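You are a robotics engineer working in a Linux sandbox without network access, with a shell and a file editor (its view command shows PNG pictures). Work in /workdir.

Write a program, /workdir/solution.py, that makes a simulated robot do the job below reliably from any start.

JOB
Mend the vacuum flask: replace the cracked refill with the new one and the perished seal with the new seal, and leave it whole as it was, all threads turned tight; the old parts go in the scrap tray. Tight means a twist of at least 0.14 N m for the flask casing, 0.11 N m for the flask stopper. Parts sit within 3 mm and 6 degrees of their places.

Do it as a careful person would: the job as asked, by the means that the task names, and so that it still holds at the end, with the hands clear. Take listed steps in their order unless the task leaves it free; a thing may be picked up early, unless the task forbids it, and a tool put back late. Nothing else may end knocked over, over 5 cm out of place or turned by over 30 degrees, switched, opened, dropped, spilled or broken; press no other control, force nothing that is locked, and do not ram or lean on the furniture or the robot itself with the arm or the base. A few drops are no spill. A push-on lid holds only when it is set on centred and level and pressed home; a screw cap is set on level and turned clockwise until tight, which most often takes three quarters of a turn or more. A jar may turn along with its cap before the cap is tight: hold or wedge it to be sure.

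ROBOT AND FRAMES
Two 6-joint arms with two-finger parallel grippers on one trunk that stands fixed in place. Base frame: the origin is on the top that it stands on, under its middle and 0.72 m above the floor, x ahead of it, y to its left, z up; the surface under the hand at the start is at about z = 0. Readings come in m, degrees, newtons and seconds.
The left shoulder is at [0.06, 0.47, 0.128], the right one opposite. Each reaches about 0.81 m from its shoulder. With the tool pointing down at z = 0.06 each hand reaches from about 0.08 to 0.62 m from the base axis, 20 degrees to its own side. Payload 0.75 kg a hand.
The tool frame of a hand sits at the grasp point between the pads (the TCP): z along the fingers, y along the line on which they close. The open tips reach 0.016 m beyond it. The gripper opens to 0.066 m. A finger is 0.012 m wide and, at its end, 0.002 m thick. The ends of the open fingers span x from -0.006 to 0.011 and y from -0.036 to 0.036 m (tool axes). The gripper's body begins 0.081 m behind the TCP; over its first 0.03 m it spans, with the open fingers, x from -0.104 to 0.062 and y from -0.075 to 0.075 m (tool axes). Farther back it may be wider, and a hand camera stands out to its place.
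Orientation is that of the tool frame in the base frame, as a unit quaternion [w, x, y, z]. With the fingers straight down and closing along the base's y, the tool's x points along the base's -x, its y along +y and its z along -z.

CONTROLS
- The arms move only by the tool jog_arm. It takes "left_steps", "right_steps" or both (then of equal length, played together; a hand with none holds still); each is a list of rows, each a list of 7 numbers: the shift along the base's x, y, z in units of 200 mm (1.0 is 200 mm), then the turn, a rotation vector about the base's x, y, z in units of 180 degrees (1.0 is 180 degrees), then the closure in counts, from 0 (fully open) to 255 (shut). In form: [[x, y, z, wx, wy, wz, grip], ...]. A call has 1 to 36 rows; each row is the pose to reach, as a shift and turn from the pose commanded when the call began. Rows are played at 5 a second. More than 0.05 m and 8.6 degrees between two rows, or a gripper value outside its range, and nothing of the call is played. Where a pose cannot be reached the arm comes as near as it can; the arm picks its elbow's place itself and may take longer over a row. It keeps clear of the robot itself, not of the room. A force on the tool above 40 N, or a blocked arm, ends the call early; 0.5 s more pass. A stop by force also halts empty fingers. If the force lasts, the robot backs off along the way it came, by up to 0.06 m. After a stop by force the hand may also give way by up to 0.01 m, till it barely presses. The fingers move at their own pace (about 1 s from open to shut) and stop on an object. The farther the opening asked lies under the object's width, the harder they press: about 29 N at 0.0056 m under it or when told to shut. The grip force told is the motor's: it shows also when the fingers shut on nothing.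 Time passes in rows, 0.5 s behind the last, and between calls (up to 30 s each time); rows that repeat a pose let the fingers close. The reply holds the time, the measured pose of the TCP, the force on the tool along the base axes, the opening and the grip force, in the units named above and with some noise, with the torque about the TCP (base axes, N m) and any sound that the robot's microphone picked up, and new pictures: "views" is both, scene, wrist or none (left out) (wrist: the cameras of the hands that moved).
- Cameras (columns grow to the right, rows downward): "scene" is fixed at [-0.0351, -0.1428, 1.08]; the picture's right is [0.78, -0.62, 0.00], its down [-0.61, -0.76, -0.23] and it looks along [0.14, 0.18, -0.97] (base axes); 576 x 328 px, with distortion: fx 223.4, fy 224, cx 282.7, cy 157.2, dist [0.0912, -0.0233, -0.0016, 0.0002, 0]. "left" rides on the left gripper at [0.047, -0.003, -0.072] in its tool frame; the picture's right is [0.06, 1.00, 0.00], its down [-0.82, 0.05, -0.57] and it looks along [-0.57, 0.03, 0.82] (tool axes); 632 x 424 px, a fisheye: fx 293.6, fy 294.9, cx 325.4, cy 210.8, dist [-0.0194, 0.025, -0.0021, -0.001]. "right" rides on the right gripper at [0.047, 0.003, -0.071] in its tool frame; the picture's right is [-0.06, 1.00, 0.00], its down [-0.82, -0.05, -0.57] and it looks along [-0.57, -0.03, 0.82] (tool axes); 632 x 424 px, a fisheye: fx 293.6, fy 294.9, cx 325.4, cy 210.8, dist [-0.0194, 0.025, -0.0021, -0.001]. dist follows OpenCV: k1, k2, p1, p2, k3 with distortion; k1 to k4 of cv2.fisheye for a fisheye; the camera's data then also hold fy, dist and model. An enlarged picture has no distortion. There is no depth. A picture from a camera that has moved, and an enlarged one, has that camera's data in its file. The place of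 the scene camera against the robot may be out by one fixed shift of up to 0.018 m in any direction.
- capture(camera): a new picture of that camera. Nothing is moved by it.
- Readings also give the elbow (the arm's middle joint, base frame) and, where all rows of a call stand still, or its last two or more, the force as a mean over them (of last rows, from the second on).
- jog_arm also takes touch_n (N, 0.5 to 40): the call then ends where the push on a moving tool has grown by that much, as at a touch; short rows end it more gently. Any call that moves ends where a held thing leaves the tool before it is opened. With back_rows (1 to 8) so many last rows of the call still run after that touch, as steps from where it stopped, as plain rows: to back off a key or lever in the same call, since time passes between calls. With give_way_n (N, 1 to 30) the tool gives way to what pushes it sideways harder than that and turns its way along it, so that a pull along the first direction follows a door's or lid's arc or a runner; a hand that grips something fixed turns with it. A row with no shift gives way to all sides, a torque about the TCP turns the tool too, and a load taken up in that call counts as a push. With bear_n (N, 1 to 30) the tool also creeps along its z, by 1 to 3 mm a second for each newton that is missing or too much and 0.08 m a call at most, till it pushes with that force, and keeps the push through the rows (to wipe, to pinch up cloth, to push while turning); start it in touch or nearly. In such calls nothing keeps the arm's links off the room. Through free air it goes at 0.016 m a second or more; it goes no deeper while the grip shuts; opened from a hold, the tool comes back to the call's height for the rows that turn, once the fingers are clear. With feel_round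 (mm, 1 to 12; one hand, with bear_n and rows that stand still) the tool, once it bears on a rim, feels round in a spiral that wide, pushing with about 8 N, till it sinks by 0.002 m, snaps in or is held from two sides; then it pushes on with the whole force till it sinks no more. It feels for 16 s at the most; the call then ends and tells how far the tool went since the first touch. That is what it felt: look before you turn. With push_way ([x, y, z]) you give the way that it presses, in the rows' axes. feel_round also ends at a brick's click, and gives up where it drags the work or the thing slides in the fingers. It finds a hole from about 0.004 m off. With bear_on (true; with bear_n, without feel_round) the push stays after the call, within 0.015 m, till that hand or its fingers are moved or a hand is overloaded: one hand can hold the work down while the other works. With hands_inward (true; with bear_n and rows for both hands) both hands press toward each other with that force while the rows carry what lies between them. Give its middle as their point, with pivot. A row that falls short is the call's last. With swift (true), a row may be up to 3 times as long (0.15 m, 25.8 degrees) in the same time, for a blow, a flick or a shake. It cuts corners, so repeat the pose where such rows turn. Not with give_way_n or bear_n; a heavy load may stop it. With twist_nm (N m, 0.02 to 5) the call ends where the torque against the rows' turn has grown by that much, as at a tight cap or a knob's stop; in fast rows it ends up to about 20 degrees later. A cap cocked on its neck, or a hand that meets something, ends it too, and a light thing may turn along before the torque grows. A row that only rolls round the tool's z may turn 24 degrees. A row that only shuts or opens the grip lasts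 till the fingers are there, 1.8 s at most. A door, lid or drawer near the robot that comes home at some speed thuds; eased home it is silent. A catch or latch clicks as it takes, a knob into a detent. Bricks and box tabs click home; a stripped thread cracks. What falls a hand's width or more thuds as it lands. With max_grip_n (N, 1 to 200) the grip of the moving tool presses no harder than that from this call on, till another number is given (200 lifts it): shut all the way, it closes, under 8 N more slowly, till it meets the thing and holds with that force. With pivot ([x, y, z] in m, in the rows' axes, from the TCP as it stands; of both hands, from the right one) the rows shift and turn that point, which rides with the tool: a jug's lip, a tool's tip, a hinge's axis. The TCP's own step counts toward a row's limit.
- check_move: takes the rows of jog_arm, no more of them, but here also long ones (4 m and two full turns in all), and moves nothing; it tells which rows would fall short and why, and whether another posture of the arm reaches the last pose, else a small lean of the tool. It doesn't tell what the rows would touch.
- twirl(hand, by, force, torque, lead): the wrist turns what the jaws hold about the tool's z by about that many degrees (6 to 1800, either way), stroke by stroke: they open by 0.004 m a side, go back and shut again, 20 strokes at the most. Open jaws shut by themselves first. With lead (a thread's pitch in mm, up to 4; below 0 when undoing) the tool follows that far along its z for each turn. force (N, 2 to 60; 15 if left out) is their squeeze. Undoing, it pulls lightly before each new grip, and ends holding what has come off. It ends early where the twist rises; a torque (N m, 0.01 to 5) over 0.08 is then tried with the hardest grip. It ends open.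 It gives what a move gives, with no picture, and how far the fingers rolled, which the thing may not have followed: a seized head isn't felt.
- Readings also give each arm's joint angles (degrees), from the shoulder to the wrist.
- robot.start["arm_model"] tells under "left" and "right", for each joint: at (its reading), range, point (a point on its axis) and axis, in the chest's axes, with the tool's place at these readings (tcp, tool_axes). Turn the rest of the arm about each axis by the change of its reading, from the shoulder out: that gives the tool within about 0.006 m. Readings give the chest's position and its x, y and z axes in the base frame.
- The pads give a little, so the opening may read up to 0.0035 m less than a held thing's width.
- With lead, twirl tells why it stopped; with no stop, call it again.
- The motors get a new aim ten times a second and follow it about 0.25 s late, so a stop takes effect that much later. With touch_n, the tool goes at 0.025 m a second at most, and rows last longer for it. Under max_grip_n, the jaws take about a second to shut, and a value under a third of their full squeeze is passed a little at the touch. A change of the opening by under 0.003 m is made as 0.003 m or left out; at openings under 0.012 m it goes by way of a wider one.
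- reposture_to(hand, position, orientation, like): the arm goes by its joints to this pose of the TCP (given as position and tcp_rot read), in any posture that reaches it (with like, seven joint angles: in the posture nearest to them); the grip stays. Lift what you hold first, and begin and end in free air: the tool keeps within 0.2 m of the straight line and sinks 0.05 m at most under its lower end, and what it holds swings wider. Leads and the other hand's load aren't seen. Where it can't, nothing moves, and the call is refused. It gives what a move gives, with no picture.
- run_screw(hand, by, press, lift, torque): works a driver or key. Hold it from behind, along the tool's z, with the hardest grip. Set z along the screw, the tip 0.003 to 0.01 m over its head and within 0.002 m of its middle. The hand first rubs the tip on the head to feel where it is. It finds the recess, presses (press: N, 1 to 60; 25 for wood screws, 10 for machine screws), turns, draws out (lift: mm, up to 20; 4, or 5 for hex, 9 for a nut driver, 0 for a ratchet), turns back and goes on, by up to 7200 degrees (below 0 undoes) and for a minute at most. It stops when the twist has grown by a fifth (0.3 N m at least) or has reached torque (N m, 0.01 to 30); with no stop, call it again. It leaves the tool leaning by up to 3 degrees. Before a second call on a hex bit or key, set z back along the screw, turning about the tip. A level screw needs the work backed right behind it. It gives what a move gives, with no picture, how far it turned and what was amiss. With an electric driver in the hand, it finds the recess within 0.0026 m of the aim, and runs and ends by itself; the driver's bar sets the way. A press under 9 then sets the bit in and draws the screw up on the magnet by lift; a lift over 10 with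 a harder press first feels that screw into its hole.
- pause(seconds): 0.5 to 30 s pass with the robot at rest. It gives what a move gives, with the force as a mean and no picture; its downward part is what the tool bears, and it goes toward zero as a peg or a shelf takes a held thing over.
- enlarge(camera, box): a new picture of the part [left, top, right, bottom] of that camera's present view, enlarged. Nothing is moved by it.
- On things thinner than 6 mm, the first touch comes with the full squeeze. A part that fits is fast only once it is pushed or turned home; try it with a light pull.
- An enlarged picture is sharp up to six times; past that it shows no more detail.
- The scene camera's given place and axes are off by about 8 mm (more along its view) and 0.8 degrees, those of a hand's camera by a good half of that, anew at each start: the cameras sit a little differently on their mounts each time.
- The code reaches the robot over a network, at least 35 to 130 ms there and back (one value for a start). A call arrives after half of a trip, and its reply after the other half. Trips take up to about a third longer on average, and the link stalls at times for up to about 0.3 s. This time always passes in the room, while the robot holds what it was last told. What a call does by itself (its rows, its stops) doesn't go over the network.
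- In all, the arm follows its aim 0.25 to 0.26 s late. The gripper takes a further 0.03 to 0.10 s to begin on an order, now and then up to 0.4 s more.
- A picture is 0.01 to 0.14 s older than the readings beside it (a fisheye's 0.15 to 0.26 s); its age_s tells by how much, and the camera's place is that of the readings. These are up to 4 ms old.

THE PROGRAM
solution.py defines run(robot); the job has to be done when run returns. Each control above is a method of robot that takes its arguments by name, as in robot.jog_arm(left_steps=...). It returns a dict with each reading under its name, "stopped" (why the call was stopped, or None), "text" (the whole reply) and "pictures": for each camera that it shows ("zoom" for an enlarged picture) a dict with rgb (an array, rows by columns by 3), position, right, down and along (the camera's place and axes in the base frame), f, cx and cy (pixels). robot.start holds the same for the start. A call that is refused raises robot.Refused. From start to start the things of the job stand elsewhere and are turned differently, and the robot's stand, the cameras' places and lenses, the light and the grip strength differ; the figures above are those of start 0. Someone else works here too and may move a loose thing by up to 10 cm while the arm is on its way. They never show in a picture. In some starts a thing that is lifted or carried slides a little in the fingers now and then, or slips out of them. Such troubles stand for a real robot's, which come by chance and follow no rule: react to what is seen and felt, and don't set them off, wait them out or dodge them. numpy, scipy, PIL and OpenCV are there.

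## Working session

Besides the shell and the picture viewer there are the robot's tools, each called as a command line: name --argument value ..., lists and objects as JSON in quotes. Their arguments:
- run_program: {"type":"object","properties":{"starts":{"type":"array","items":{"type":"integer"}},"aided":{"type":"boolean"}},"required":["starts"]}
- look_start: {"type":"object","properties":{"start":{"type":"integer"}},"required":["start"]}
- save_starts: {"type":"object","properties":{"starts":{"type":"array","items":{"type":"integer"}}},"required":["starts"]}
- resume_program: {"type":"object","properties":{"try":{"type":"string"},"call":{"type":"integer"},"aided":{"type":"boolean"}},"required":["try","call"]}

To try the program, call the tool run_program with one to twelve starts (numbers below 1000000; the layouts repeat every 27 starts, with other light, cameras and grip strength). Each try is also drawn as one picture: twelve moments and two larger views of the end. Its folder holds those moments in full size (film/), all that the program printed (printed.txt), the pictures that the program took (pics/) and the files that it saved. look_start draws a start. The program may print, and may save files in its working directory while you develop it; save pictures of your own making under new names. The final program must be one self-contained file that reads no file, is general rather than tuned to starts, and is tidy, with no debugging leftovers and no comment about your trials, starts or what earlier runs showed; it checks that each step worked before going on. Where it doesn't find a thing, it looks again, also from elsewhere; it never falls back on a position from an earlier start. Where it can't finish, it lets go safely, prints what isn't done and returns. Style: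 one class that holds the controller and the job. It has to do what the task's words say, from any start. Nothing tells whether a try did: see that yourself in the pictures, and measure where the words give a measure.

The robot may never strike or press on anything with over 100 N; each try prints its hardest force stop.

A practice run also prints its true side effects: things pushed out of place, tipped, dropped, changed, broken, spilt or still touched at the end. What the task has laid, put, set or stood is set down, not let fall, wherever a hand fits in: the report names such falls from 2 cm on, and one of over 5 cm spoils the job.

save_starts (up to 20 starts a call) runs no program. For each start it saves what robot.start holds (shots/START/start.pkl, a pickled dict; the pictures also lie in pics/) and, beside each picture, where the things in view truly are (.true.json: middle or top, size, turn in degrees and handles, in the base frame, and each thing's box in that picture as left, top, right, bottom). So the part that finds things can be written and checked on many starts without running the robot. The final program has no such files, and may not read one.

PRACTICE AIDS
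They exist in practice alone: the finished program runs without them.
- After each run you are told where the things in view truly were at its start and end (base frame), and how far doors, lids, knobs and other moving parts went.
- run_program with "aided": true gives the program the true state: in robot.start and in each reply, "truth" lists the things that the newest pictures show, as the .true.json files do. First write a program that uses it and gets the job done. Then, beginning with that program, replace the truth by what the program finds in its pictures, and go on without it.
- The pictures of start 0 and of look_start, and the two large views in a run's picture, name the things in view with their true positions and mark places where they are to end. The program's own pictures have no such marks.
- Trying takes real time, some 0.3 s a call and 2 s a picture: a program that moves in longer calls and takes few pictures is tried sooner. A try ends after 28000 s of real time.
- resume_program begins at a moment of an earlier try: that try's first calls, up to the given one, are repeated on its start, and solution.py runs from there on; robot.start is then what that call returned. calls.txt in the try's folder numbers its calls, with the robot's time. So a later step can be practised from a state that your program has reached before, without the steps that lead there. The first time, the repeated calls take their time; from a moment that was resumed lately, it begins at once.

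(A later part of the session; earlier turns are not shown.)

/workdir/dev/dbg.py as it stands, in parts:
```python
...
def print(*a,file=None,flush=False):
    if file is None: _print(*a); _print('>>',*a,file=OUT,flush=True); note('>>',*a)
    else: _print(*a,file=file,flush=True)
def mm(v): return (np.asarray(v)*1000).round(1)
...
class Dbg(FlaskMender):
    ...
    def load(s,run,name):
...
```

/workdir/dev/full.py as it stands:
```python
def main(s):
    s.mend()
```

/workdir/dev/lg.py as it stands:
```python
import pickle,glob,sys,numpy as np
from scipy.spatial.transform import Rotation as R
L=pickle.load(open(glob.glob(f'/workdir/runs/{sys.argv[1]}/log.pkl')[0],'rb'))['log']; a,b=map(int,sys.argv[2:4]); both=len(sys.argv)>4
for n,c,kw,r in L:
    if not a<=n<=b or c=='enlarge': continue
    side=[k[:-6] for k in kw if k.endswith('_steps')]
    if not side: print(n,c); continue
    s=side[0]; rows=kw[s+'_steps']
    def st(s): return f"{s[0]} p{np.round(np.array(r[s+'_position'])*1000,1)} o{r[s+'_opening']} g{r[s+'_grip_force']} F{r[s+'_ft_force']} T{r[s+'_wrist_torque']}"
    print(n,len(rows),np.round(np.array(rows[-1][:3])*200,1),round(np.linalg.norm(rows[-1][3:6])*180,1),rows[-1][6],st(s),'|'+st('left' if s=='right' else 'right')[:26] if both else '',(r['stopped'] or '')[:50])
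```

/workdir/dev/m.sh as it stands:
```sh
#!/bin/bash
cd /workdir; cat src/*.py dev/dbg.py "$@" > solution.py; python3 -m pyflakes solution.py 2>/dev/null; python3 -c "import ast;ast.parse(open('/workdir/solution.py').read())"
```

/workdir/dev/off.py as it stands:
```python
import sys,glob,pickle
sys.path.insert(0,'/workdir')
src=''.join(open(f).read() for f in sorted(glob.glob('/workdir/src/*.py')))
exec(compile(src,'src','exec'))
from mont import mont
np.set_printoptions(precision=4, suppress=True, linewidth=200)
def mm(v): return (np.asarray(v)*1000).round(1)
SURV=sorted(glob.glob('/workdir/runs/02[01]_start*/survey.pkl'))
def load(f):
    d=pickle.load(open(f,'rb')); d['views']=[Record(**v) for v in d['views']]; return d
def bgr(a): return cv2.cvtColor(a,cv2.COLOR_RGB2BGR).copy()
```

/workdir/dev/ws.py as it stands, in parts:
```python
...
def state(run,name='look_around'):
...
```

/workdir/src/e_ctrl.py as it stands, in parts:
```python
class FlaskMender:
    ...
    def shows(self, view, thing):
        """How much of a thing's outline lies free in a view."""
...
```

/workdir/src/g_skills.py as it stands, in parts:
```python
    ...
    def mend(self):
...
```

```bash
cd /workdir; grep "fit r\|grip r\|edge\|surpr" runs/097_start507/more.txt | cut -c1-130; cat > dev/t_r.py <<'E'
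UNTIL='fit_new_seal'
def main(s):
    s.load('096_start508','fit_new_refill'); s.n=584
    s.mend()
E
dev/m.sh dev/t_r.py
```

```text
   [89] fit r FLASK 0.89 off [ -3.1   2.8 -20.5] tilt [-0.3  3.4]
      [89] surprise 36
   [89] fit r FLASK 0.89 off [ -3.1   2.8 -20.5] tilt [-0.3  3.4]
   [94] fit r FLASK 0.84 off [ 0.4 -0.2  0.1] tilt [-0.1 -0.1]
[104] grip r p=[237.7 132.2  11.2] z=[14.3 47.5] F=[0.0, -2.3, 0.3] T=[0.1, -0.08, 0.01] o=0.0609 gf=32.9
   [111] casing edge 23.2
   [114] casing edge 23.3
      [118] surprise 24
   [137] casing edge 23.6
   [150] casing edge 24.8
```

resume_program --try "096_start508" --call 584 --aided true

```text
start 508: the program ran to its end; ended at 974 s after 177 calls; force stops 0; side effects: vac foot is still touched; picture: runs/098_start508/film.png
truly, at the start (base frame, m): flask foot middle [0.184, 0.281, 0.018], turned 117.0 degrees; new refill middle [0.153, 0.139, 0.073], turned 79.0 degrees; new seal middle [0.25, -0.018, 0.006], turned 161.0 degrees; flask casing middle [0.184, 0.281, 0.103], turned 117.0 degrees; flask cup middle [0.184, 0.281, 0.179], turned 117.0 degrees; scrap tray top [0.134, -0.206, 0.004], turned 54.0 degrees; scrap tray middle [0.134, -0.206, 0.015], turned 54.0 degrees
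truly, at the end (base frame, m): flask foot middle [0.249, 0.252, 0.018], turned 122.0 degrees; new refill middle [0.25, 0.252, 0.085], turned 33.0 degrees; new seal middle [0.25, 0.251, 0.155], turned 93.0 degrees; flask casing middle [0.21, 0.368, 0.079], turned -170.0 degrees; flask cup middle [0.21, 0.368, 0.155], turned -170.0 degrees; cracked refill middle [0.144, -0.191, 0.028], turned 54.0 degrees; scrap tray top [0.135, -0.206, 0.004], turned 54.0 degrees
Looking for the new seal.
```

```bash
cd /workdir; for d in runs/09[2346]_start*; do h=$(grep "grip [lr]" $d/more.txt | grep -v "z=\[ *-\?[0-9]\.[0-9]* *-\?[0-9]\.[0-9]* *\]" | awk '{print $3}' | head -1); w=$(grep -m1 "\] fit" $d/more.txt | awk '{print $3}'); o=$([ $w = l ] && echo r || echo l); echo -n "${d: -3} "; grep -m1 "fit $o FLASK" $d/more.txt | sed 's/.*off//; s/tilt//' | tr -s ' ' | tr '\n' ';'; done; echo; cd dev; cat > /tmp/c.py <<'E'
from ws import *
s=state('096_start507'); h=s.holder
print(h.side,np.degrees(h.errors[:6]).round(1),mm(h.errors[6:9]),np.degrees(np.sqrt(np.diag(s.doubt)[h.slots[:6]])).round(1))
t=state('097_start507','loosen_casing'); h2=t.holder
print(h2.side,np.degrees(h2.errors[:6]).round(1),mm(h2.errors[6:9]))
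for v in s.overviews:
    if v.hand is h:
        for th in (s.flask,s.seal,s.refill):
            sh=s.shows(v,th)
            if sh>0.7: print(th.name,round(sh,2),'dist',np.linalg.norm(v.eye-th.place).round(2))
E
python3 -c "exec(open('/tmp/c.py').read())"
```

```text
468  [-1.1 0.7 3.3] [-0.7 -0.1];469  [ 1.3 -1.3 5.1] [0.1 0.1];470  [ 6.5 -4.9 6.6] [-0.1 -0.3];471  [ 0.4 -4.2 2.5] [-0.1 0. ];472  [ 4.8 -1.9 6.2] [-0.9 0.2];473  [-1.6 4.2 -0.1] [-0.4 0.6];474  [-3. -2.7 -6. ] [-0.2 -1.8];475  [-2.9 -2.8 0.8] [ 0.2 -0. ];476  [ -0.6 -10.5 1. ] [ 0. -0.6];477  [-5.4 9.1 3.4] [0.5 0.1];478  [ 9.4 -8. -0.6] [ 0.9 -0.3];479  [-5.2 3.3 7.9] [ 0.6 -0.8];479  [-4.8 5.1 9.1] [ 0.9 -0.9];480  [ 1.1 6.8 -0.3] [-0.2 1.4];481  [ 2.2 -4.4 2.4] [-0.1 0.1];482  [ 0. -4. 6.8] [-0.3 -0.4];483  [ 1.6 -1. 4.7] [ 0.6 -0.1];484  [0.5 0.1 0.5] [-0.7 -0.1];485  [-0. -2.6 3.6] [-0.1 -0.2];486  [-1.7 -1.6 2. ] [-0.2 0.2];487  [-6.8 2. 2.1] [-0.5 0.1];488  [-6.5 6.6 1.4] [-0.8 0.8];489  [-3.2 -5.4 3.5] [-0.7 -0.5];490  [ 4.8 -4.3 3.3] [-0.5 -0.5];483  [ 2. -1.5 5.9] [ 0.5 -0.2];491  [-1.3 -4.6 2.7] [ 1.2 -0.1];492  [ 2.3 -4.1 11.9] [0.1 0.3];493  [-0.7 1.9 2.2] [-0.1 0.2];494  [3.3 0.6 4.7] [0.4 0.2];495  [-1.2 -1. 3.8] [-0.6 -0.1];496  [ 2.8 -7.2 1.6] [ 0.5 -0.5];497  [ 1. -4.5 6.5] [-0.4 0.2];498  [-0.8 -5.4 3.8] [-0.2 0.1];499  [ 3.1 -1.9 5.6] [-0.7 0.2];500  [-4.7 -0.3 -0.3] [0.2 0.4];501  [-3.8 -2.4 -0.7] [-0.3 -0.7];502  [-4. -4.8 4.2] [0.3 0.3];503  [ 0.5 -7.2 1.9] [ 0. -0.6];504  [ 2.7 10.1 4.4] [1.1 0.2];505  [10. -5.6 -1.1] [ 0.9 -0.3];506  [-0.7 4.1 10.1] [ 0.7 -0.9];507  [-3.9 2.9 3.3] [-0.5 2.4];508  [ 0.9 -3.3 2.6] [0. 0.];509  [ 0.1 -5.1 5. ] [-0.2 0.1];510  [-0.1 -1.3 4.3] [ 0.2 -0.1];511  [0.8 1.5 1. ] [-0.9 -0. ];512  [ 0.5 -0.9 3.1] [-0. -0.1];513  [ 0.2 -6.2 -0.1] [ 0.2 -0.4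];
right [ 0.3  0.6  0.5 -0.9  0.7 -0.6] [-0.8 -2.3  0.8] [0.5 0.6 0.8 0.5 0.8 0.8]
right [ 0.4 -0.1  0.4 -0.1 -1.6  0.1] [-0.5 -2.1  2. ]
flask 1.0 dist 0.66
new seal 1.0 dist 0.54
new refill 1.0 dist 0.62
flask 1.0 dist 0.68
new seal 1.0 dist 0.57
new refill 1.0 dist 0.64
flask 1.0 dist 0.78
new seal 1.0 dist 0.66
new refill 1.0 dist 0.74
new seal 1.0 dist 0.77
new refill 1.0 dist 0.87
```

```bash
cd /workdir; dev/m.sh dev/full.py; rm -rf src_v15; cp -r src src_v15; df -h /workdir | tail -1; cat dev/o.sh
```

```text
/dev/vda        252G   30G   52G  37% /
#!/bin/bash
# brief logs of a batch
cd /workdir; for d in runs/$1_start*; do echo "#### ${d##*/}"; grep -v "^>> The \(casing is tight\|flask is mended\)\|surprise" $d/out.txt | cut -c1-${2:-170}; done
```

run_program --starts '[514,515,516,517,518,519,520,521,522,523,524,525]' --aided true

```text
start 514: the program ran to its end; ended at 983 s after 780 calls; force stops 0; side effects: none; picture: runs/099_start514/film.png
truly, at the start (base frame, m): flask foot middle [0.257, -0.37, 0.018], turned -112.0 degrees; new refill middle [0.07, -0.237, 0.073], turned -73.0 degrees; new seal middle [-0.005, -0.322, 0.006], turned 68.0 degrees; flask casing middle [0.257, -0.37, 0.103], turned -112.0 degrees; flask cup middle [0.257, -0.37, 0.179], turned -112.0 degrees; scrap tray top [0.102, 0.197, 0.004], turned -97.0 degrees; leaflet middle [0.351, 0.18, 0.133], turned -86.0 degrees; mug middle [0.55, -0.37, 0.048], turned 110.0 degrees
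truly, at the end (base frame, m): flask foot middle [0.186, -0.142, 0.018], turned -69.0 degrees; new refill middle [0.186, -0.141, 0.085], turned -110.0 degrees; new seal middle [0.186, -0.141, 0.155], turned 107.0 degrees; flask casing middle [0.186, -0.142, 0.103], turned -45.0 degrees; flask cup middle [0.186, -0.142, 0.179], turned -45.0 degrees; cracked refill middle [0.106, 0.178, 0.028], turned -97.0 degrees; perished seal middle [0.115, 0.239, 0.01], turned 10.0 degrees; scrap tray top [0.102, 0.195, 0.004], turned -97.0 degrees; leaflet middle [0.351, 0.18, 0.133], turned -86.0 degrees; scrap tray middle [0.102, 0.195, 0.015], turned -97.0 degrees
Looking for the new seal.
The casing is tight at 0.51 N m.
The flask is mended.

start 515: the program ran to its end; ended at 1060 s after 845 calls; force stops 0; side effects: none; picture: runs/099_start515/film.png
truly, at the start (base frame, m): flask foot middle [0.086, 0.119, 0.018], turned 61.0 degrees; new refill middle [-0.003, 0.104, 0.073], turned 82.0 degrees; new seal middle [0.122, 0.237, 0.006], turned 69.0 degrees; flask casing middle [0.086, 0.119, 0.103], turned 61.0 degrees; flask cup middle [0.086, 0.119, 0.179], turned 61.0 degrees; scrap tray top [0.054, -0.236, 0.004], turned 77.0 degrees
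truly, at the end (base frame, m): flask foot middle [0.176, 0.039, 0.018], turned 103.0 degrees; new refill middle [0.175, 0.039, 0.085], turned -122.0 degrees; new seal middle [0.175, 0.039, 0.155], turned 8.0 degrees; flask casing middle [0.176, 0.039, 0.103], turned 142.0 degrees; flask cup middle [0.176, 0.039, 0.179], turned 142.0 degrees; cracked refill middle [0.06, -0.216, 0.028], turned -103.0 degrees; perished seal middle [0.047, -0.272, 0.01], turned -37.0 degrees; scrap tray top [0.054, -0.236, 0.004], turned 77.0 degrees; scrap tray middle [0.054, -0.236, 0.015], turned 77.0 degrees
Looking for the scrap tray.
The casing is tight at 0.59 N m.
The flask is mended.

start 516: the program ran to its end; ended at 1049 s after 832 calls; force stops 0; side effects: none; picture: runs/099_start516/film.png
truly, at the start (base frame, m): flask foot middle [0.034, -0.152, 0.018], turned -109.0 degrees; new refill middle [-0.021, -0.317, 0.073], turned 58.0 degrees; new seal middle [0.13, -0.303, 0.006], turned 87.0 degrees; flask casing middle [0.034, -0.152, 0.103], turned -109.0 degrees; flask cup middle [0.034, -0.152, 0.179], turned -109.0 degrees; scrap tray top [0.072, 0.179, 0.004], turned -82.0 degrees; leaflet middle [0.381, 0.264, 0.133], turned -79.0 degrees; mug middle [0.55, -0.37, 0.048], turned 110.0 degrees; carton of flask cups middle [0.54, -0.6, 0.045], turned -85.0 degrees
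truly, at the end (base frame, m): flask foot middle [0.263, -0.132, 0.018], turned -137.0 degrees; new refill middle [0.262, -0.132, 0.085], turned -101.0 degrees; new seal middle [0.262, -0.132, 0.155], turned 144.0 degrees; flask casing middle [0.263, -0.132, 0.103], turned -124.0 degrees; flask cup middle [0.263, -0.132, 0.179], turned -124.0 degrees; cracked refill middle [0.081, 0.195, 0.028], turned 102.0 degrees; perished seal middle [0.091, 0.151, 0.01], turned 33.0 degrees; scrap tray top [0.077, 0.18, 0.004], turned -81.0 degrees; leaflet middle [0.381, 0.264, 0.133], turned -79.0 degrees; scrap tray middle [0.077, 0.18, 0.015], turned -81.0 degrees
Looking for the flask.
The casing is tight at 0.52 N m.
The flask is mended.

start 517: the program ran to its end; ended at 1007 s after 785 calls; force stops 0; side effects: none; picture: runs/099_start517/film.png
truly, at the start (base frame, m): flask foot middle [0.182, -0.051, 0.018], turned -148.0 degrees; new refill middle [0.051, -0.205, 0.073], turned 9.0 degrees; new seal middle [0.023, -0.279, 0.006], turned -79.0 degrees; flask casing middle [0.182, -0.051, 0.103], turned -148.0 degrees; flask cup middle [0.182, -0.051, 0.179], turned -148.0 degrees; scrap tray top [0.089, 0.186, 0.004], turned -82.0 degrees; leaflet middle [0.339, 0.221, 0.133], turned -92.0 degrees; mug middle [0.55, -0.27, 0.048], turned 110.0 degrees
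truly, at the end (base frame, m): flask foot middle [0.229, -0.172, 0.018], turned 177.0 degrees; new refill middle [0.23, -0.172, 0.085], turned 33.0 degrees; flask casing middle [0.229, -0.172, 0.103], turned -141.0 degrees; flask cup middle [0.229, -0.172, 0.179], turned -141.0 degrees; cracked refill middle [0.089, 0.215, 0.028], turned 100.0 degrees; perished seal middle [0.099, 0.163, 0.01], turned 36.0 degrees; scrap tray top [0.09, 0.184, 0.004], turned -82.0 degrees; leaflet middle [0.339, 0.221, 0.133], turned -92.0 degrees; scrap tray middle [0.09, 0.184, 0.015], turned -82.0 degrees; carton of flask cups middle [0.54, -0.5, 0.045], turned -85.0 degrees
The casing is tight at 0.37 N m.
The flask is mended.

start 518: the program ran to its end; ended at 1235 s after 951 calls; force stops 0; side effects: none; picture: runs/099_start518/film.png
truly, at the start (base frame, m): flask foot middle [0.074, -0.225, 0.018], turned -75.0 degrees; new refill middle [0.187, -0.148, 0.073], turned 171.0 degrees; new seal middle [0.048, -0.095, 0.006], turned 92.0 degrees; flask casing middle [0.074, -0.225, 0.103], turned -75.0 degrees; flask cup middle [0.074, -0.225, 0.179], turned -75.0 degrees; scrap tray top [0.072, 0.266, 0.004], turned -84.0 degrees; leaflet middle [0.331, 0.335, 0.133], turned -91.0 degrees; carton of flask cups middle [0.54, -0.5, 0.045], turned -85.0 degrees; mug middle [0.55, -0.27, 0.048], turned 110.0 degrees; scrap tray middle [0.072, 0.266, 0.015], turned -84.0 degrees
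truly, at the end (base frame, m): flask foot middle [0.319, -0.114, 0.018], turned -81.0 degrees; new refill middle [0.319, -0.114, 0.085], turned -144.0 degrees; new seal middle [0.319, -0.114, 0.155], turned -72.0 degrees; flask casing middle [0.319, -0.114, 0.103], turned -107.0 degrees; flask cup middle [0.319, -0.114, 0.179], turned -107.0 degrees; cracked refill middle [0.081, 0.282, 0.028], turned 112.0 degrees; perished seal middle [0.089, 0.226, 0.01], turned 30.0 degrees; scrap tray top [0.073, 0.265, 0.004], turned -84.0 degrees; leaflet middle [0.331, 0.335, 0.133], turned -91.0 degrees; scrap tray middle [0.073, 0.265, 0.015], turned -84.0 degrees
fit_new_refill: the flask is no longer in its place
Looking for the flask.
The casing is tight at 0.52 N m.
The flask is mended.

start 519: the program ran to its end; ended at 1035 s after 784 calls; force stops 0; side effects: none; picture: runs/099_start519/film.png
truly, at the start (base frame, m): flask foot middle [0.261, -0.201, 0.018], turned -80.0 degrees; new refill middle [0.036, -0.119, 0.073], turned 7.0 degrees; new seal middle [0.146, -0.128, 0.006], turned 79.0 degrees; flask casing middle [0.261, -0.201, 0.103], turned -80.0 degrees; flask cup middle [0.261, -0.201, 0.179], turned -80.0 degrees; scrap tray top [0.052, 0.253, 0.004], turned -110.0 degrees; leaflet middle [0.371, 0.253, 0.133], turned -105.0 degrees; mug middle [0.5, -0.32, 0.048], turned 110.0 degrees; carton of flask cups middle [0.49, -0.55, 0.045], turned -85.0 degrees
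truly, at the end (base frame, m): flask foot middle [0.263, -0.199, 0.018], turned -84.0 degrees; new refill middle [0.263, -0.199, 0.085], turned 52.0 degrees; new seal middle [0.263, -0.199, 0.155], turned -104.0 degrees; flask casing middle [0.263, -0.199, 0.103], turned -16.0 degrees; flask cup middle [0.263, -0.199, 0.179], turned -16.0 degrees; cracked refill middle [0.059, 0.266, 0.028], turned -107.0 degrees; perished seal middle [0.046, 0.216, 0.01], turned -27.0 degrees; scrap tray top [0.052, 0.252, 0.004], turned -110.0 degrees; leaflet middle [0.371, 0.253, 0.133], turned -105.0 degrees; scrap tray middle [0.052, 0.252, 0.015], turned -110.0 degrees; mug middle [0.5, -0.32, 0.048], turned 110.0 degrees; carton of flask cups middle [0.49, -0.55, 0.045], turned -85.0 degrees
The casing is tight at 0.58 N m.
The flask is mended.

start 520: the program ran to its end; ended at 1000 s after 817 calls; force stops 0; side effects: none; picture: runs/099_start520/film.png
truly, at the start (base frame, m): flask foot middle [0.181, 0.065, 0.018], turned 70.0 degrees; new refill middle [0.197, 0.186, 0.073], turned 18.0 degrees; new seal middle [0.175, 0.351, 0.006], turned -57.0 degrees; flask casing middle [0.181, 0.065, 0.103], turned 70.0 degrees; flask cup middle [0.181, 0.065, 0.179], turned 70.0 degrees; scrap tray top [0.099, -0.17, 0.004], turned 96.0 degrees
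truly, at the end (base frame, m): flask foot middle [0.184, 0.069, 0.018], turned 69.0 degrees; new refill middle [0.184, 0.07, 0.085], turned 55.0 degrees; new seal middle [0.184, 0.07, 0.155], turned -40.0 degrees; flask casing middle [0.184, 0.069, 0.103], turned 65.0 degrees; flask cup middle [0.184, 0.069, 0.179], turned 65.0 degrees; cracked refill middle [0.091, -0.16, 0.028], turned 95.0 degrees; perished seal middle [0.1, -0.219, 0.01], turned -156.0 degrees; scrap tray top [0.099, -0.17, 0.004], turned 96.0 degrees; scrap tray middle [0.099, -0.17, 0.015], turned 96.0 degrees
The casing is tight at 0.46 N m.
The flask is mended.

start 521: the program ran to its end; ended at 865 s after 586 calls; force stops 0; side effects: vac seal old on the floor; vac seal old was dropped, not set down; picture: runs/099_start521/film.png
truly, at the start (base frame, m): flask foot middle [0.24, 0.039, 0.018], turned 51.0 degrees; new refill middle [0.153, 0.331, 0.073], turned -174.0 degrees; new seal middle [0.088, 0.202, 0.006], turned -25.0 degrees; flask casing middle [0.24, 0.039, 0.103], turned 51.0 degrees; flask cup middle [0.24, 0.039, 0.179], turned 51.0 degrees; scrap tray top [0.126, -0.156, 0.004], turned 88.0 degrees; scrap tray middle [0.126, -0.156, 0.015], turned 88.0 degrees
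truly, at the end (base frame, m): flask foot middle [0.245, 0.141, 0.018], turned 60.0 degrees; new refill middle [0.153, 0.331, 0.073], turned -174.0 degrees; new seal middle [0.088, 0.202, 0.006], turned -25.0 degrees; flask casing middle [0.258, 0.271, 0.079], turned 122.0 degrees; flask cup middle [0.258, 0.271, 0.155], turned 122.0 degrees; cracked refill middle [0.122, -0.142, 0.027], turned 88.0 degrees; perished seal middle [0.296, -0.504, -0.699], turned 59.0 degrees; scrap tray top [0.126, -0.156, 0.004], turned 88.0 degrees; scrap tray middle [0.126, -0.156, 0.015], turned 88.0 degrees
pull_old_seal: stopped in row 15 (left hand): the held thing left the tool; the commanded pose is now the measured one
The perished seal has left the left hand.
Looking for the perished seal.
scrap_old_seal: the perished seal can't be found
Looking for the perished seal.
scrap_old_seal: the perished seal can't be found
Looking for the perished seal.
scrap_old_seal: the perished seal can't be found
Looking for the perished seal.
scrap_old_seal: the perished seal can't be found

start 522: the program ran to its end; ended at 1040 s after 765 calls; force stops 0; side effects: none; picture: runs/099_start522/film.png
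truly, at the start (base frame, m): flask foot middle [0.138, -0.079, 0.018], turned -59.0 degrees; new refill middle [0.025, -0.116, 0.073], turned 119.0 degrees; new seal middle [0.237, -0.302, 0.006], turned -56.0 degrees; flask casing middle [0.138, -0.079, 0.103], turned -59.0 degrees; flask cup middle [0.138, -0.079, 0.179], turned -59.0 degrees; scrap tray top [0.11, 0.174, 0.004], turned -100.0 degrees; leaflet middle [0.362, 0.062, 0.133], turned -93.0 degrees; mug middle [0.55, -0.37, 0.048], turned 110.0 degrees
truly, at the end (base frame, m): flask foot middle [0.124, -0.279, 0.018], turned -66.0 degrees; new refill middle [0.124, -0.28, 0.085], turned 132.0 degrees; new seal middle [0.124, -0.279, 0.155], turned 98.0 degrees; flask casing middle [0.124, -0.279, 0.103], turned -34.0 degrees; flask cup middle [0.124, -0.279, 0.179], turned -34.0 degrees; cracked refill middle [0.113, 0.151, 0.028], turned 81.0 degrees; perished seal middle [0.116, 0.207, 0.01], turned 163.0 degrees; scrap tray top [0.11, 0.172, 0.004], turned -100.0 degrees; scrap tray middle [0.11, 0.172, 0.015], turned -100.0 degrees; mug middle [0.55, -0.37, 0.048], turned 110.0 degrees; leaflet middle [0.362, 0.062, 0.133], turned -93.0 degrees
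Looking for the new seal.
The casing is tight at 0.63 N m.
The flask is mended.

start 523: the program ran to its end; ended at 1253 s after 1031 calls; force stops 0; side effects: none; picture: runs/099_start523/film.png
truly, at the start (base frame, m): flask foot middle [0.103, -0.04, 0.018], turned -86.0 degrees; new refill middle [0.2, -0.203, 0.073], turned -79.0 degrees; new seal middle [0.11, -0.149, 0.006], turned -33.0 degrees; flask casing middle [0.103, -0.04, 0.103], turned -86.0 degrees; flask cup middle [0.103, -0.04, 0.179], turned -86.0 degrees; scrap tray top [0.082, 0.187, 0.004], turned 0.0 degrees; scrap tray middle [0.082, 0.187, 0.015], turned 0.0 degrees; leaflet middle [0.512, 0.258, 0.133], turned -86.0 degrees; mug middle [0.55, -0.17, 0.048], turned 110.0 degrees
truly, at the end (base frame, m): flask foot middle [0.277, -0.1, 0.018], turned -110.0 degrees; new refill middle [0.277, -0.1, 0.085], turned -12.0 degrees; new seal middle [0.277, -0.1, 0.155], turned -3.0 degrees; flask casing middle [0.277, -0.1, 0.103], turned -73.0 degrees; flask cup middle [0.277, -0.1, 0.179], turned -73.0 degrees; cracked refill middle [0.071, 0.185, 0.028], turned -177.0 degrees; perished seal middle [0.125, 0.187, 0.01], turned 128.0 degrees; scrap tray top [0.082, 0.186, 0.004], turned -1.0 degrees; leaflet middle [0.512, 0.258, 0.133], turned -86.0 degrees; scrap tray middle [0.082, 0.186, 0.015], turned -1.0 degrees; carton of flask cups middle [0.54, -0.4, 0.045], turned -85.0 degrees
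put_casing_on: the casing doesn't go home on the foot
The casing is tight at 0.59 N m.
The flask is mended.

start 524: the program ran to its end; ended at 1436 s after 1139 calls; force stops 0; side effects: none; picture: runs/099_start524/film.png
truly, at the start (base frame, m): flask foot middle [0.046, -0.279, 0.018], turned -87.0 degrees; new refill middle [0.039, -0.199, 0.073], turned 20.0 degrees; new seal middle [0.138, -0.166, 0.006], turned -5.0 degrees; flask casing middle [0.046, -0.279, 0.103], turned -87.0 degrees; flask cup middle [0.046, -0.279, 0.179], turned -87.0 degrees; scrap tray top [0.05, 0.226, 0.004], turned -67.0 degrees; leaflet middle [0.312, 0.273, 0.133], turned -86.0 degrees; carton of flask cups middle [0.49, -0.45, 0.045], turned -85.0 degrees; mug middle [0.5, -0.22, 0.048], turned 110.0 degrees
truly, at the end (base frame, m): flask foot middle [0.322, -0.142, 0.018], turned -139.0 degrees; new refill middle [0.322, -0.142, 0.085], turned 66.0 degrees; new seal middle [0.322, -0.142, 0.155], turned -53.0 degrees; flask casing middle [0.322, -0.142, 0.103], turned -125.0 degrees; flask cup middle [0.322, -0.142, 0.179], turned -125.0 degrees; cracked refill middle [0.049, 0.244, 0.027], turned -65.0 degrees; perished seal middle [0.07, 0.193, 0.01], turned -38.0 degrees; scrap tray top [0.05, 0.226, 0.004], turned -67.0 degrees; leaflet middle [0.312, 0.273, 0.133], turned -86.0 degrees; carton of flask cups middle [0.49, -0.45, 0.045], turned -85.0 degrees; scrap tray middle [0.05, 0.226, 0.015], turned -67.0 degrees
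Looking for the perished seal.
scrap_old_seal: there is no room to take the perished seal
The casing is tight at 0.67 N m.
The flask is mended.

start 525: the program ran to its end; ended at 1012 s after 831 calls; force stops 0; side effects: none; picture: runs/099_start525/film.png
truly, at the start (base frame, m): flask foot middle [0.184, 0.002, 0.018], turned -108.0 degrees; new refill middle [0.042, -0.175, 0.073], turned 62.0 degrees; new seal middle [0.091, 0.046, 0.006], turned -54.0 degrees; flask casing middle [0.184, 0.002, 0.103], turned -108.0 degrees; flask cup middle [0.184, 0.002, 0.179], turned -108.0 degrees; scrap tray top [0.095, 0.198, 0.004], turned -91.0 degrees; leaflet middle [0.375, 0.255, 0.133], turned -94.0 degrees; carton of flask cups middle [0.54, -0.5, 0.045], turned -85.0 degrees; scrap tray middle [0.095, 0.198, 0.015], turned -91.0 degrees; mug middle [0.55, -0.27, 0.048], turned 110.0 degrees
truly, at the end (base frame, m): flask foot middle [0.198, -0.113, 0.018], turned -113.0 degrees; new refill middle [0.198, -0.112, 0.085], turned 70.0 degrees; new seal middle [0.198, -0.112, 0.155], turned 15.0 degrees; flask casing middle [0.198, -0.113, 0.103], turned -82.0 degrees; flask cup middle [0.198, -0.113, 0.179], turned -82.0 degrees; cracked refill middle [0.103, 0.179, 0.028], turned -87.0 degrees; perished seal middle [0.099, 0.232, 0.01], turned 163.0 degrees; scrap tray top [0.094, 0.197, 0.004], turned -91.0 degrees; leaflet middle [0.375, 0.255, 0.133], turned -94.0 degrees; scrap tray middle [0.094, 0.197, 0.015], turned -91.0 degrees; carton of flask cups middle [0.54, -0.5, 0.045], turned -85.0 degrees
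The casing is tight at 0.54 N m.
The flask is mended.
```

```bash
cd /workdir; for s in 515 518 521 523 524; do echo == $s; grep -v "stage new refill\|travel ended off\|REFUSED\|peak" runs/099_start$s/out.txt | cut -c1-200; done; tail -8 runs/099_start521/printed.txt
```

```text
== 515
   [365] rim missing 2 of 38
   [419] rim missing 26 of 58
>> Looking for the scrap tray.
>> The casing is tight at 0.59 N m.
>> The flask is mended.
| look_around 40, look_closely 46, loosen_casing 154, unscrew_casing 251, park_casing 282, pull_old_seal 353, scrap_old_refi 396, scrap_old_seal 462, fit_new_refill 544, fit_new_seal 632, put_casing_o
== 518
   [431] rim missing 24 of 64
   ~~ [469] flask foot moved [0.322, -0.113, 0.018] [0.4, -0.11, 0.018] tilt 0
   [471] fit l FOOT 0.14 off [-3. -0. -1.] tilt [ 0.5 -0.3]
   [471] fit l FOOT 0.22 off [ 5.1 -6.9 -2.2] tilt [ 3.6 -0.7]
>> fit_new_refill: the flask is no longer in its place
   [471] at take_from_side < take_hold < fetch < fit_new_refill
   [486] fit r FOOT 0.03 off [ 1.8 -0.9  0.5] tilt [-0.2  0. ]
   [486] fit r FOOT 0.02 off [ 3.  17.8  4. ] tilt [-1.5 -1.5]
>> Looking for the flask.
   [502] route right gap 3 to [ 406.3 -108.3   66. ]
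   [844] middle 0.51 off [ 6.2 -0.2] base z 25.3 tilt [-2.9 -2. ] hand [-4.3 -0.5  2.6]
   [853] route right gap 0 to [ 341.7 -132.3  236.5]
   [858] fit r CASING 0.23 off [ 7.1  0.2 -2.1] tilt [-0.9  1.3]
   [875] middle 0.53 off [8.8 8.3] base z 23.6 tilt [ 0.3 -3.7] hand [ 4.6 -2.8  2.8]
   [893] middle 0.49 off [-4.9  5.8] base z 19.7 tilt [ 0.5 -1.8] hand [-1.9 -2.4 -1. ]
>> The casing is tight at 0.52 N m.
>> The flask is mended.
| look_around 40, look_closely 46, loosen_casing 167, unscrew_casing 266, park_casing 297, pull_old_seal 359, scrap_old_refi 402, scrap_old_seal 462, fit_new_refill 618, fit_new_seal 682, put_casing_o
== 521
   !! [340] jog_arm ['heard: thud, thud', 'stopped in row 15 (left hand): the held thing left the tool; the commanded pose is now the measured one']
>> pull_old_seal: stopped in row 15 (left hand): the held thing left the tool; the commanded pose is now the measured one
   [340] at play < follow < travel < travel < bring < set_down < pass_on < pull_old_seal
   ~~ [341] perished seal moved [0.405, 0.013, -0.63] [0.307, -0.486, -0.699] tilt 92
   !! [341] pause ['heard: thud, thud']
   ~~ [342] perished seal moved [0.307, -0.486, -0.699] [0.296, -0.504, -0.699] tilt 90
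>> The perished seal has left the left hand.
>> Looking for the perished seal.
>> scrap_old_seal: the perished seal can't be found
   [454] at search < take_for_scrap < scrap_old_seal
>> Looking for the perished seal.
>> scrap_old_seal: the perished seal can't be found
   [498] at search < take_for_scrap < scrap_old_seal
>> Looking for the perished seal.
>> scrap_old_seal: the perished seal can't be found
   [542] at search < take_for_scrap < scrap_old_seal
>> Looking for the perished seal.
>> scrap_old_seal: the perished seal can't be found
   [586] at search < take_for_scrap < scrap_old_seal
| look_around 40, look_closely 46, loosen_casing 148, unscrew_casing 269, park_casing 300, pull_old_seal 352, scrap_old_refi 414 | calls 586 t 864.4
== 523
>> put_casing_on: the casing doesn't go home on the foot
   [778] at lower_on_foot < put_casing_on
   [903] middle 0.55 off [-0.4  4.1] base z 23.0 tilt [ 1.2 -5.9] hand [3.6 0.8 1.3]
   [925] middle 0.63 off [6.2 7.7] base z 29.4 tilt [-0.5 -0.1] hand [-2.8 -9.6  1.4]
>> The casing is tight at 0.59 N m.
>> The flask is mended.
| look_around 40, look_closely 46, loosen_casing 151, unscrew_casing 285, park_casing 314, pull_old_seal 391, scrap_old_refi 434, scrap_old_seal 492, fit_new_refill 568, fit_new_seal 655, put_casing_o
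== 524
   [293] slid? CASING best 0.94 0.91 1.85 off [-0.4  0.8 -8.2] swing 0
   ~~ [448] perished seal moved [0.177, -0.228, 0.006] [0.121, -0.243, 0.006] tilt 0
   [449] fit l OLD_SEAL 0.01 off [-10.   -1.1  -0.4] tilt [0.5 0.3]
   [449] fit l OLD_SEAL 0.13 off [-45.3 -12.1  -2.3] tilt [1.2 0.7]
>> Looking for the perished seal.
   [469] route left gap -4 to [ 140.6 -243.4   43.4]
>> scrap_old_seal: there is no room to take the perished seal
   [472] at pick < take_for_scrap < scrap_old_seal
   [479] route left gap 0 to [220. 400. 320.]
      [608] surprise 33
   !! [749] jog_arm ['right hand out of reach, approached as far as the arm can: row 27 (row 27: joint 5 at its end (1 is at the sho']
   [893] middle 0.55 off [-6.   4.2] base z 29.4 tilt [-0.5  0.6] hand [-2.4 -2.7  1.1]
>> The casing is tight at 0.67 N m.
>> The flask is mended.
| look_around 40, look_closely 46, loosen_casing 145, unscrew_casing 283, park_casing 315, pull_old_seal 386, scrap_old_refi 446, scrap_old_seal 578, fit_new_refill 662, fit_new_seal 728, put_casing_o
Looking for the perished seal.
scrap_old_seal: the perished seal can't be found
Looking for the perished seal.
scrap_old_seal: the perished seal can't be found
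Looking for the perished seal.
scrap_old_seal: the perished seal can't be found
Looking for the perished seal.
scrap_old_seal: the perished seal can't be found
```

```bash
cd /workdir; python3 dev/lg.py 099_start521 328 341 | cut -c1-190; python3 - <<'E'
import pickle,numpy as np
L=pickle.load(open('runs/099_start521/log.pkl','rb'))['log']
for n,c,kw,r in L:
    if n==340:
        rows=np.array(kw['left_steps']); print(np.c_[rows[:,:3]*200,np.linalg.norm(rows[:,3:6],axis=1)*180].round(0).astype(int).tolist())
E
grep "\[33[0-9]\]\|\[340\]" runs/099_start521/more.txt | cut -c1-170 | head; echo; grep -A70 "saved fit_new_seal" runs/099_start523/more.txt | grep "\[[67][0-9][0-9]\]" | cut -c1-150
```

```text
328 3 [ 0.8  0.3 -7.7] 0.2 170 l p[259.8 135.7 177.7] o0.0221 g0.1 F[2.1, -3.8, 0.9] T[0.12, 0.09, 0.03]  
329 3 [ 1.1 -0.2 -9.5] 0.7 170 l p[260.1 135.8 173.3] o0.0221 g0.1 F[0.7, -2.3, 1.9] T[0.09, 0.08, 0.05]  
330 1 [ 1.1 -1.1  1.1] 0.3 170 l p[260.1 136.4 172.4] o0.0221 g0.0 F[-2.9, 4.3, -2.7] T[-0.13, -0.06, 0.0]  
331 2 [0. 0. 0.] 0.0 255 l p[260.  136.3 172.6] o0.0091 g32.0 F[-2.3, 2.4, -0.4] T[-0.08, -0.15, 0.06]  
332 1 [ 0. -0. -2.] 0.0 255 r p[256.  121.5  81.6] o0.0464 g18.4 F[0.2, -0.9, 5.0] T[-0.13, 0.06, -0.01]  
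333 1 [-0.5  0.5 12.1] 0.9 255 l p[259.2 137.2 173.7] o0.0091 g32.0 F[-1.4, 0.8, -7.3] T[-0.2, -0.19, 0.05]  
334 1 [ 0.4 -1.4 -4.9] 0.9 255 r p[255.1 122.3  81.7] o0.0464 g19.3 F[-0.6, -3.3, 9.2] T[0.22, -0.09, -0.06]  
335 1 [ 0.9 -1.   4.8] 0.6 255 l p[260.3 136.4 178.8] o0.0091 g32.0 F[-0.9, 0.7, -5.7] T[-0.15, -0.06, 0.03]  
336 2 [-0.1 -0.2 12.9] 0.0 255 l p[262.  134.7 192.9] o0.0091 g31.8 F[0.6, -0.2, -2.7] T[-0.12, -0.04, -0.05]  
337 2 [-2.6  1.  11.7] 0.4 255 l p[261.2 135.6 203.5] o0.0091 g31.6 F[0.0, -0.8, -3.2] T[-0.16, -0.02, -0.05]  
338 pause
340 30 [-205.3    1.9 -155.6] 116.2 255 l p[116.4 120.  253.3] o0.0 g24.5 F[0.8, -2.0, 2.2] T[0.11, -0.06, -0.01]  stopped in row 15 (left hand): the held thing left
341 pause
[[0, -1, 14, 0], [0, -1, 28, 0], [0, 0, 41, 0], [-13, -4, 42, 7], [-27, -7, 42, 14], [-40, -10, 42, 22], [-53, -12, 42, 29], [-67, -14, 42, 36], [-80, -15, 43, 43], [-93, -15, 43, 51], [-106, -15, 43, 58], [-119, -15, 43, 65], [-132, -14, 43, 72], [-145, -13, 42, 80], [-157, -11, 42, 87], [-170, -9, 42, 94], [-182, -6, 42, 101], [-194, -3, 41, 109], [-205, 1, 41, 116], [-205, -4, 23, 116], [-205, -8, 4, 116], [-205, -11, -15, 116], [-205, -13, -33, 116], [-205, -14, -51, 116], [-205, -14, -70, 116], [-205, -13, -87, 116], [-205, -10, -105, 116], [-205, -7, -122, 116], [-205, -3, -139, 116], [-205, 2, -156, 116]]
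[331] grip l p=[264.  140.9 156.9] z=[0.  0.1] F=[-2.3, 2.4, -0.4] T=[-0.08, -0.15, 0.06] o=0.0091 gf=32.0
   [339] load l sees OLD_SEAL 0.76 0.76 off [0.3 1.7 0.1] tilt [-0.2  0.2] was [-0.2  0.1]
   [339] route left gap 11 to [ 56.2 138.1  32.9]
   ~~ [340] perished seal moved [0.246, 0.141, 0.187] [0.405, 0.013, -0.63] tilt 91
   !! [340] jog_arm ['heard: thud, thud', 'stopped in row 15 (left hand): the held thing left the tool; the commanded pose is now the measured one']
   [340] at play < follow < travel < travel < bring < set_down < pass_on < pull_old_seal
[340]  l p=[117.9 122.5 237.7] z=[-1.7  0.1] F=[0.8, -2.0, 2.2] T=[0.11, -0.06, -0.01] o=0.0 gf=24.5
[340]  r p=[254.7 154.8  79.4] z=[30.  47.9] F=[0.4, 0.9, 0.0] T=[-0.07, 0.04, 0.06] o=0.0464 gf=18.9

   [658] fit r CASING 0.95 off [-2.1  0.  -0.8] tilt [0.2 0.4]
   [662] fit r CASING 0.90 off [-0.2  0.3  0. ] tilt [-0.1  0.1]
[672] grip r p=[ 321.5 -199.7  109.8] z=[-0.1 -0.2] F=[2.9, 3.5, 1.9] T=[-0.17, 0.13, 0.03] o=0.0611 gf=32.9
   [674] travel ended off [-1.  3. -6.  2.  3.  0.] at [ 57.  22.  41.   4. 118. -88.]
   [676] load r sees CASING 0.93 0.90 off [0.1 0.1 0. ] tilt [ 1.9 -1.1] was [ 1.9 -1.1]
[686] pushed False off [ 0.5  0.3 -0.5] r p=[282.5 -98.8 249.2] z=[ 0.2 -0.1] F=[3.6, 6.5, 2.1] T=[-0.11, 0.06, -0.02] o=0.0607 gf=31.8
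   [691] load r sees CASING 0.95 0.92 off [ 0.1  0.1 -0.1] tilt [-0.2 -0. ] was [-0.1  0. ]
   [697] load l sees CASING 0.81 0.79 off [ 0.6  0.2 -0.7] tilt [ 0.2 -0.1] was [0.3 0.1]
   [701] load l sees CASING 0.82 0.69 off [ 0.5 -1.   0.1] tilt [-0.6  0.9] was [-0.   0.1]
[706] pushed True off [-1.5 -0.7 10.4] r p=[279.6 -98.7 146.9] z=[-0.6  0.5] F=[-1.5, -1.0, -2.5] T=[0.07, -0.1, -0.02] o=0.0607 gf=31.9
   [712] load l sees CASING 0.77 0.56 off [ 0.8 -0.3 -0.1] tilt [-0.1  0.5] was [0.3 0.2]
   [716] load l sees CASING 0.86 0.94 off [-0.8  0.6  0.1] tilt [ 0.5 -1.2] was [-0.1 -0.4]
[723] pushed True off [-1.   0.6  9.9] r p=[280.  -97.7 146.4] z=[0.1 0.3] F=[2.1, 4.8, 5.4] T=[-0.13, 0.13, 0.02] o=0.0607 gf=31.8
   [730] load l sees CASING 0.79 0.72 off [ 0.1  0.3 -0.1] tilt [ 0.1 -0.2] was [ 0. -0.]
   [734] load l sees CASING 0.84 0.65 off [ 0.9 -1.4  0.3] tilt [-0.4  1.5] was [0.4 0.3]
[739] pushed True off [-1.2 -0.8 10. ] r p=[279.5 -98.1 146.4] z=[-0.9  1.2] F=[-2.4, -2.2, -2.9] T=[0.03, -0.05, -0.02] o=0.0607 gf=31.7
   [748] load l sees CASING 0.82 0.76 off [ 0.2 -0.3  0.3] tilt [-0.1 -0.7] was [-0.4 -0.3]
   [754] load l sees CASING 0.88 0.71 off [ 0.2 -0.9  0.2] tilt [ 0.3 -0.2] was [0.1 0.1]
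[759] pushed True off [-1.9 -0.1  9.6] r p=[278.3 -97.9 145.5] z=[-0.5  0.5] F=[-1.1, -0.8, -1.1] T=[0.42, -0.3, 0.03] o=0.0607 gf=31.9
   [768] load l sees CASING 0.81 0.70 off [ 1.1 -0.8  0.2] tilt [-0.6  0.5] was [-0.2  0.1]
   [771] load l sees CASING 0.88 0.76 off [ 0.3 -0.3 -0.2] tilt [-0.2  0.2] was [-0.1 -0.1]
[776] pushed True off [-0.3 -0.6  9.1] r p=[277.2 -95.5 145. ] z=[-0.8  1.2] F=[-0.2, -1.9, -1.4] T=[0.18, -0.19, 0.0] o=0.0607 gf=32.0
   [778] at lower_on_foot < put_casing_on
[778]  l p=[ 281.8 -102.4   12.4] z=[ 17.6 -46.6] F=[0.1, -0.7, 3.2] T=[-0.02, -0.01, 0.01] o=0.0611 gf=32.3
[778]  r p=[278.  -94.9 158.7] z=[-0.9  0.9] F=[0.2, -1.1, -3.8] T=[0.08, 0.01, 0.01] o=0.0607 gf=32.2
   [781] load r sees CASING 0.95 0.92 off [-0.4 -1.5  1. ] tilt [-0.7  1.4] was [-0.1  0.1]
   [790] load r sees CASING 0.94 0.91 off [-1.3 -2.  -0.1] tilt [0.7 0.8] was [ 0.1 -0.2]
   [792] load r sees CASING 0.94 0.90 off [-1.4 -2.   0. ] tilt [0.8 0.8] was [ 0.1 -0.2]
```

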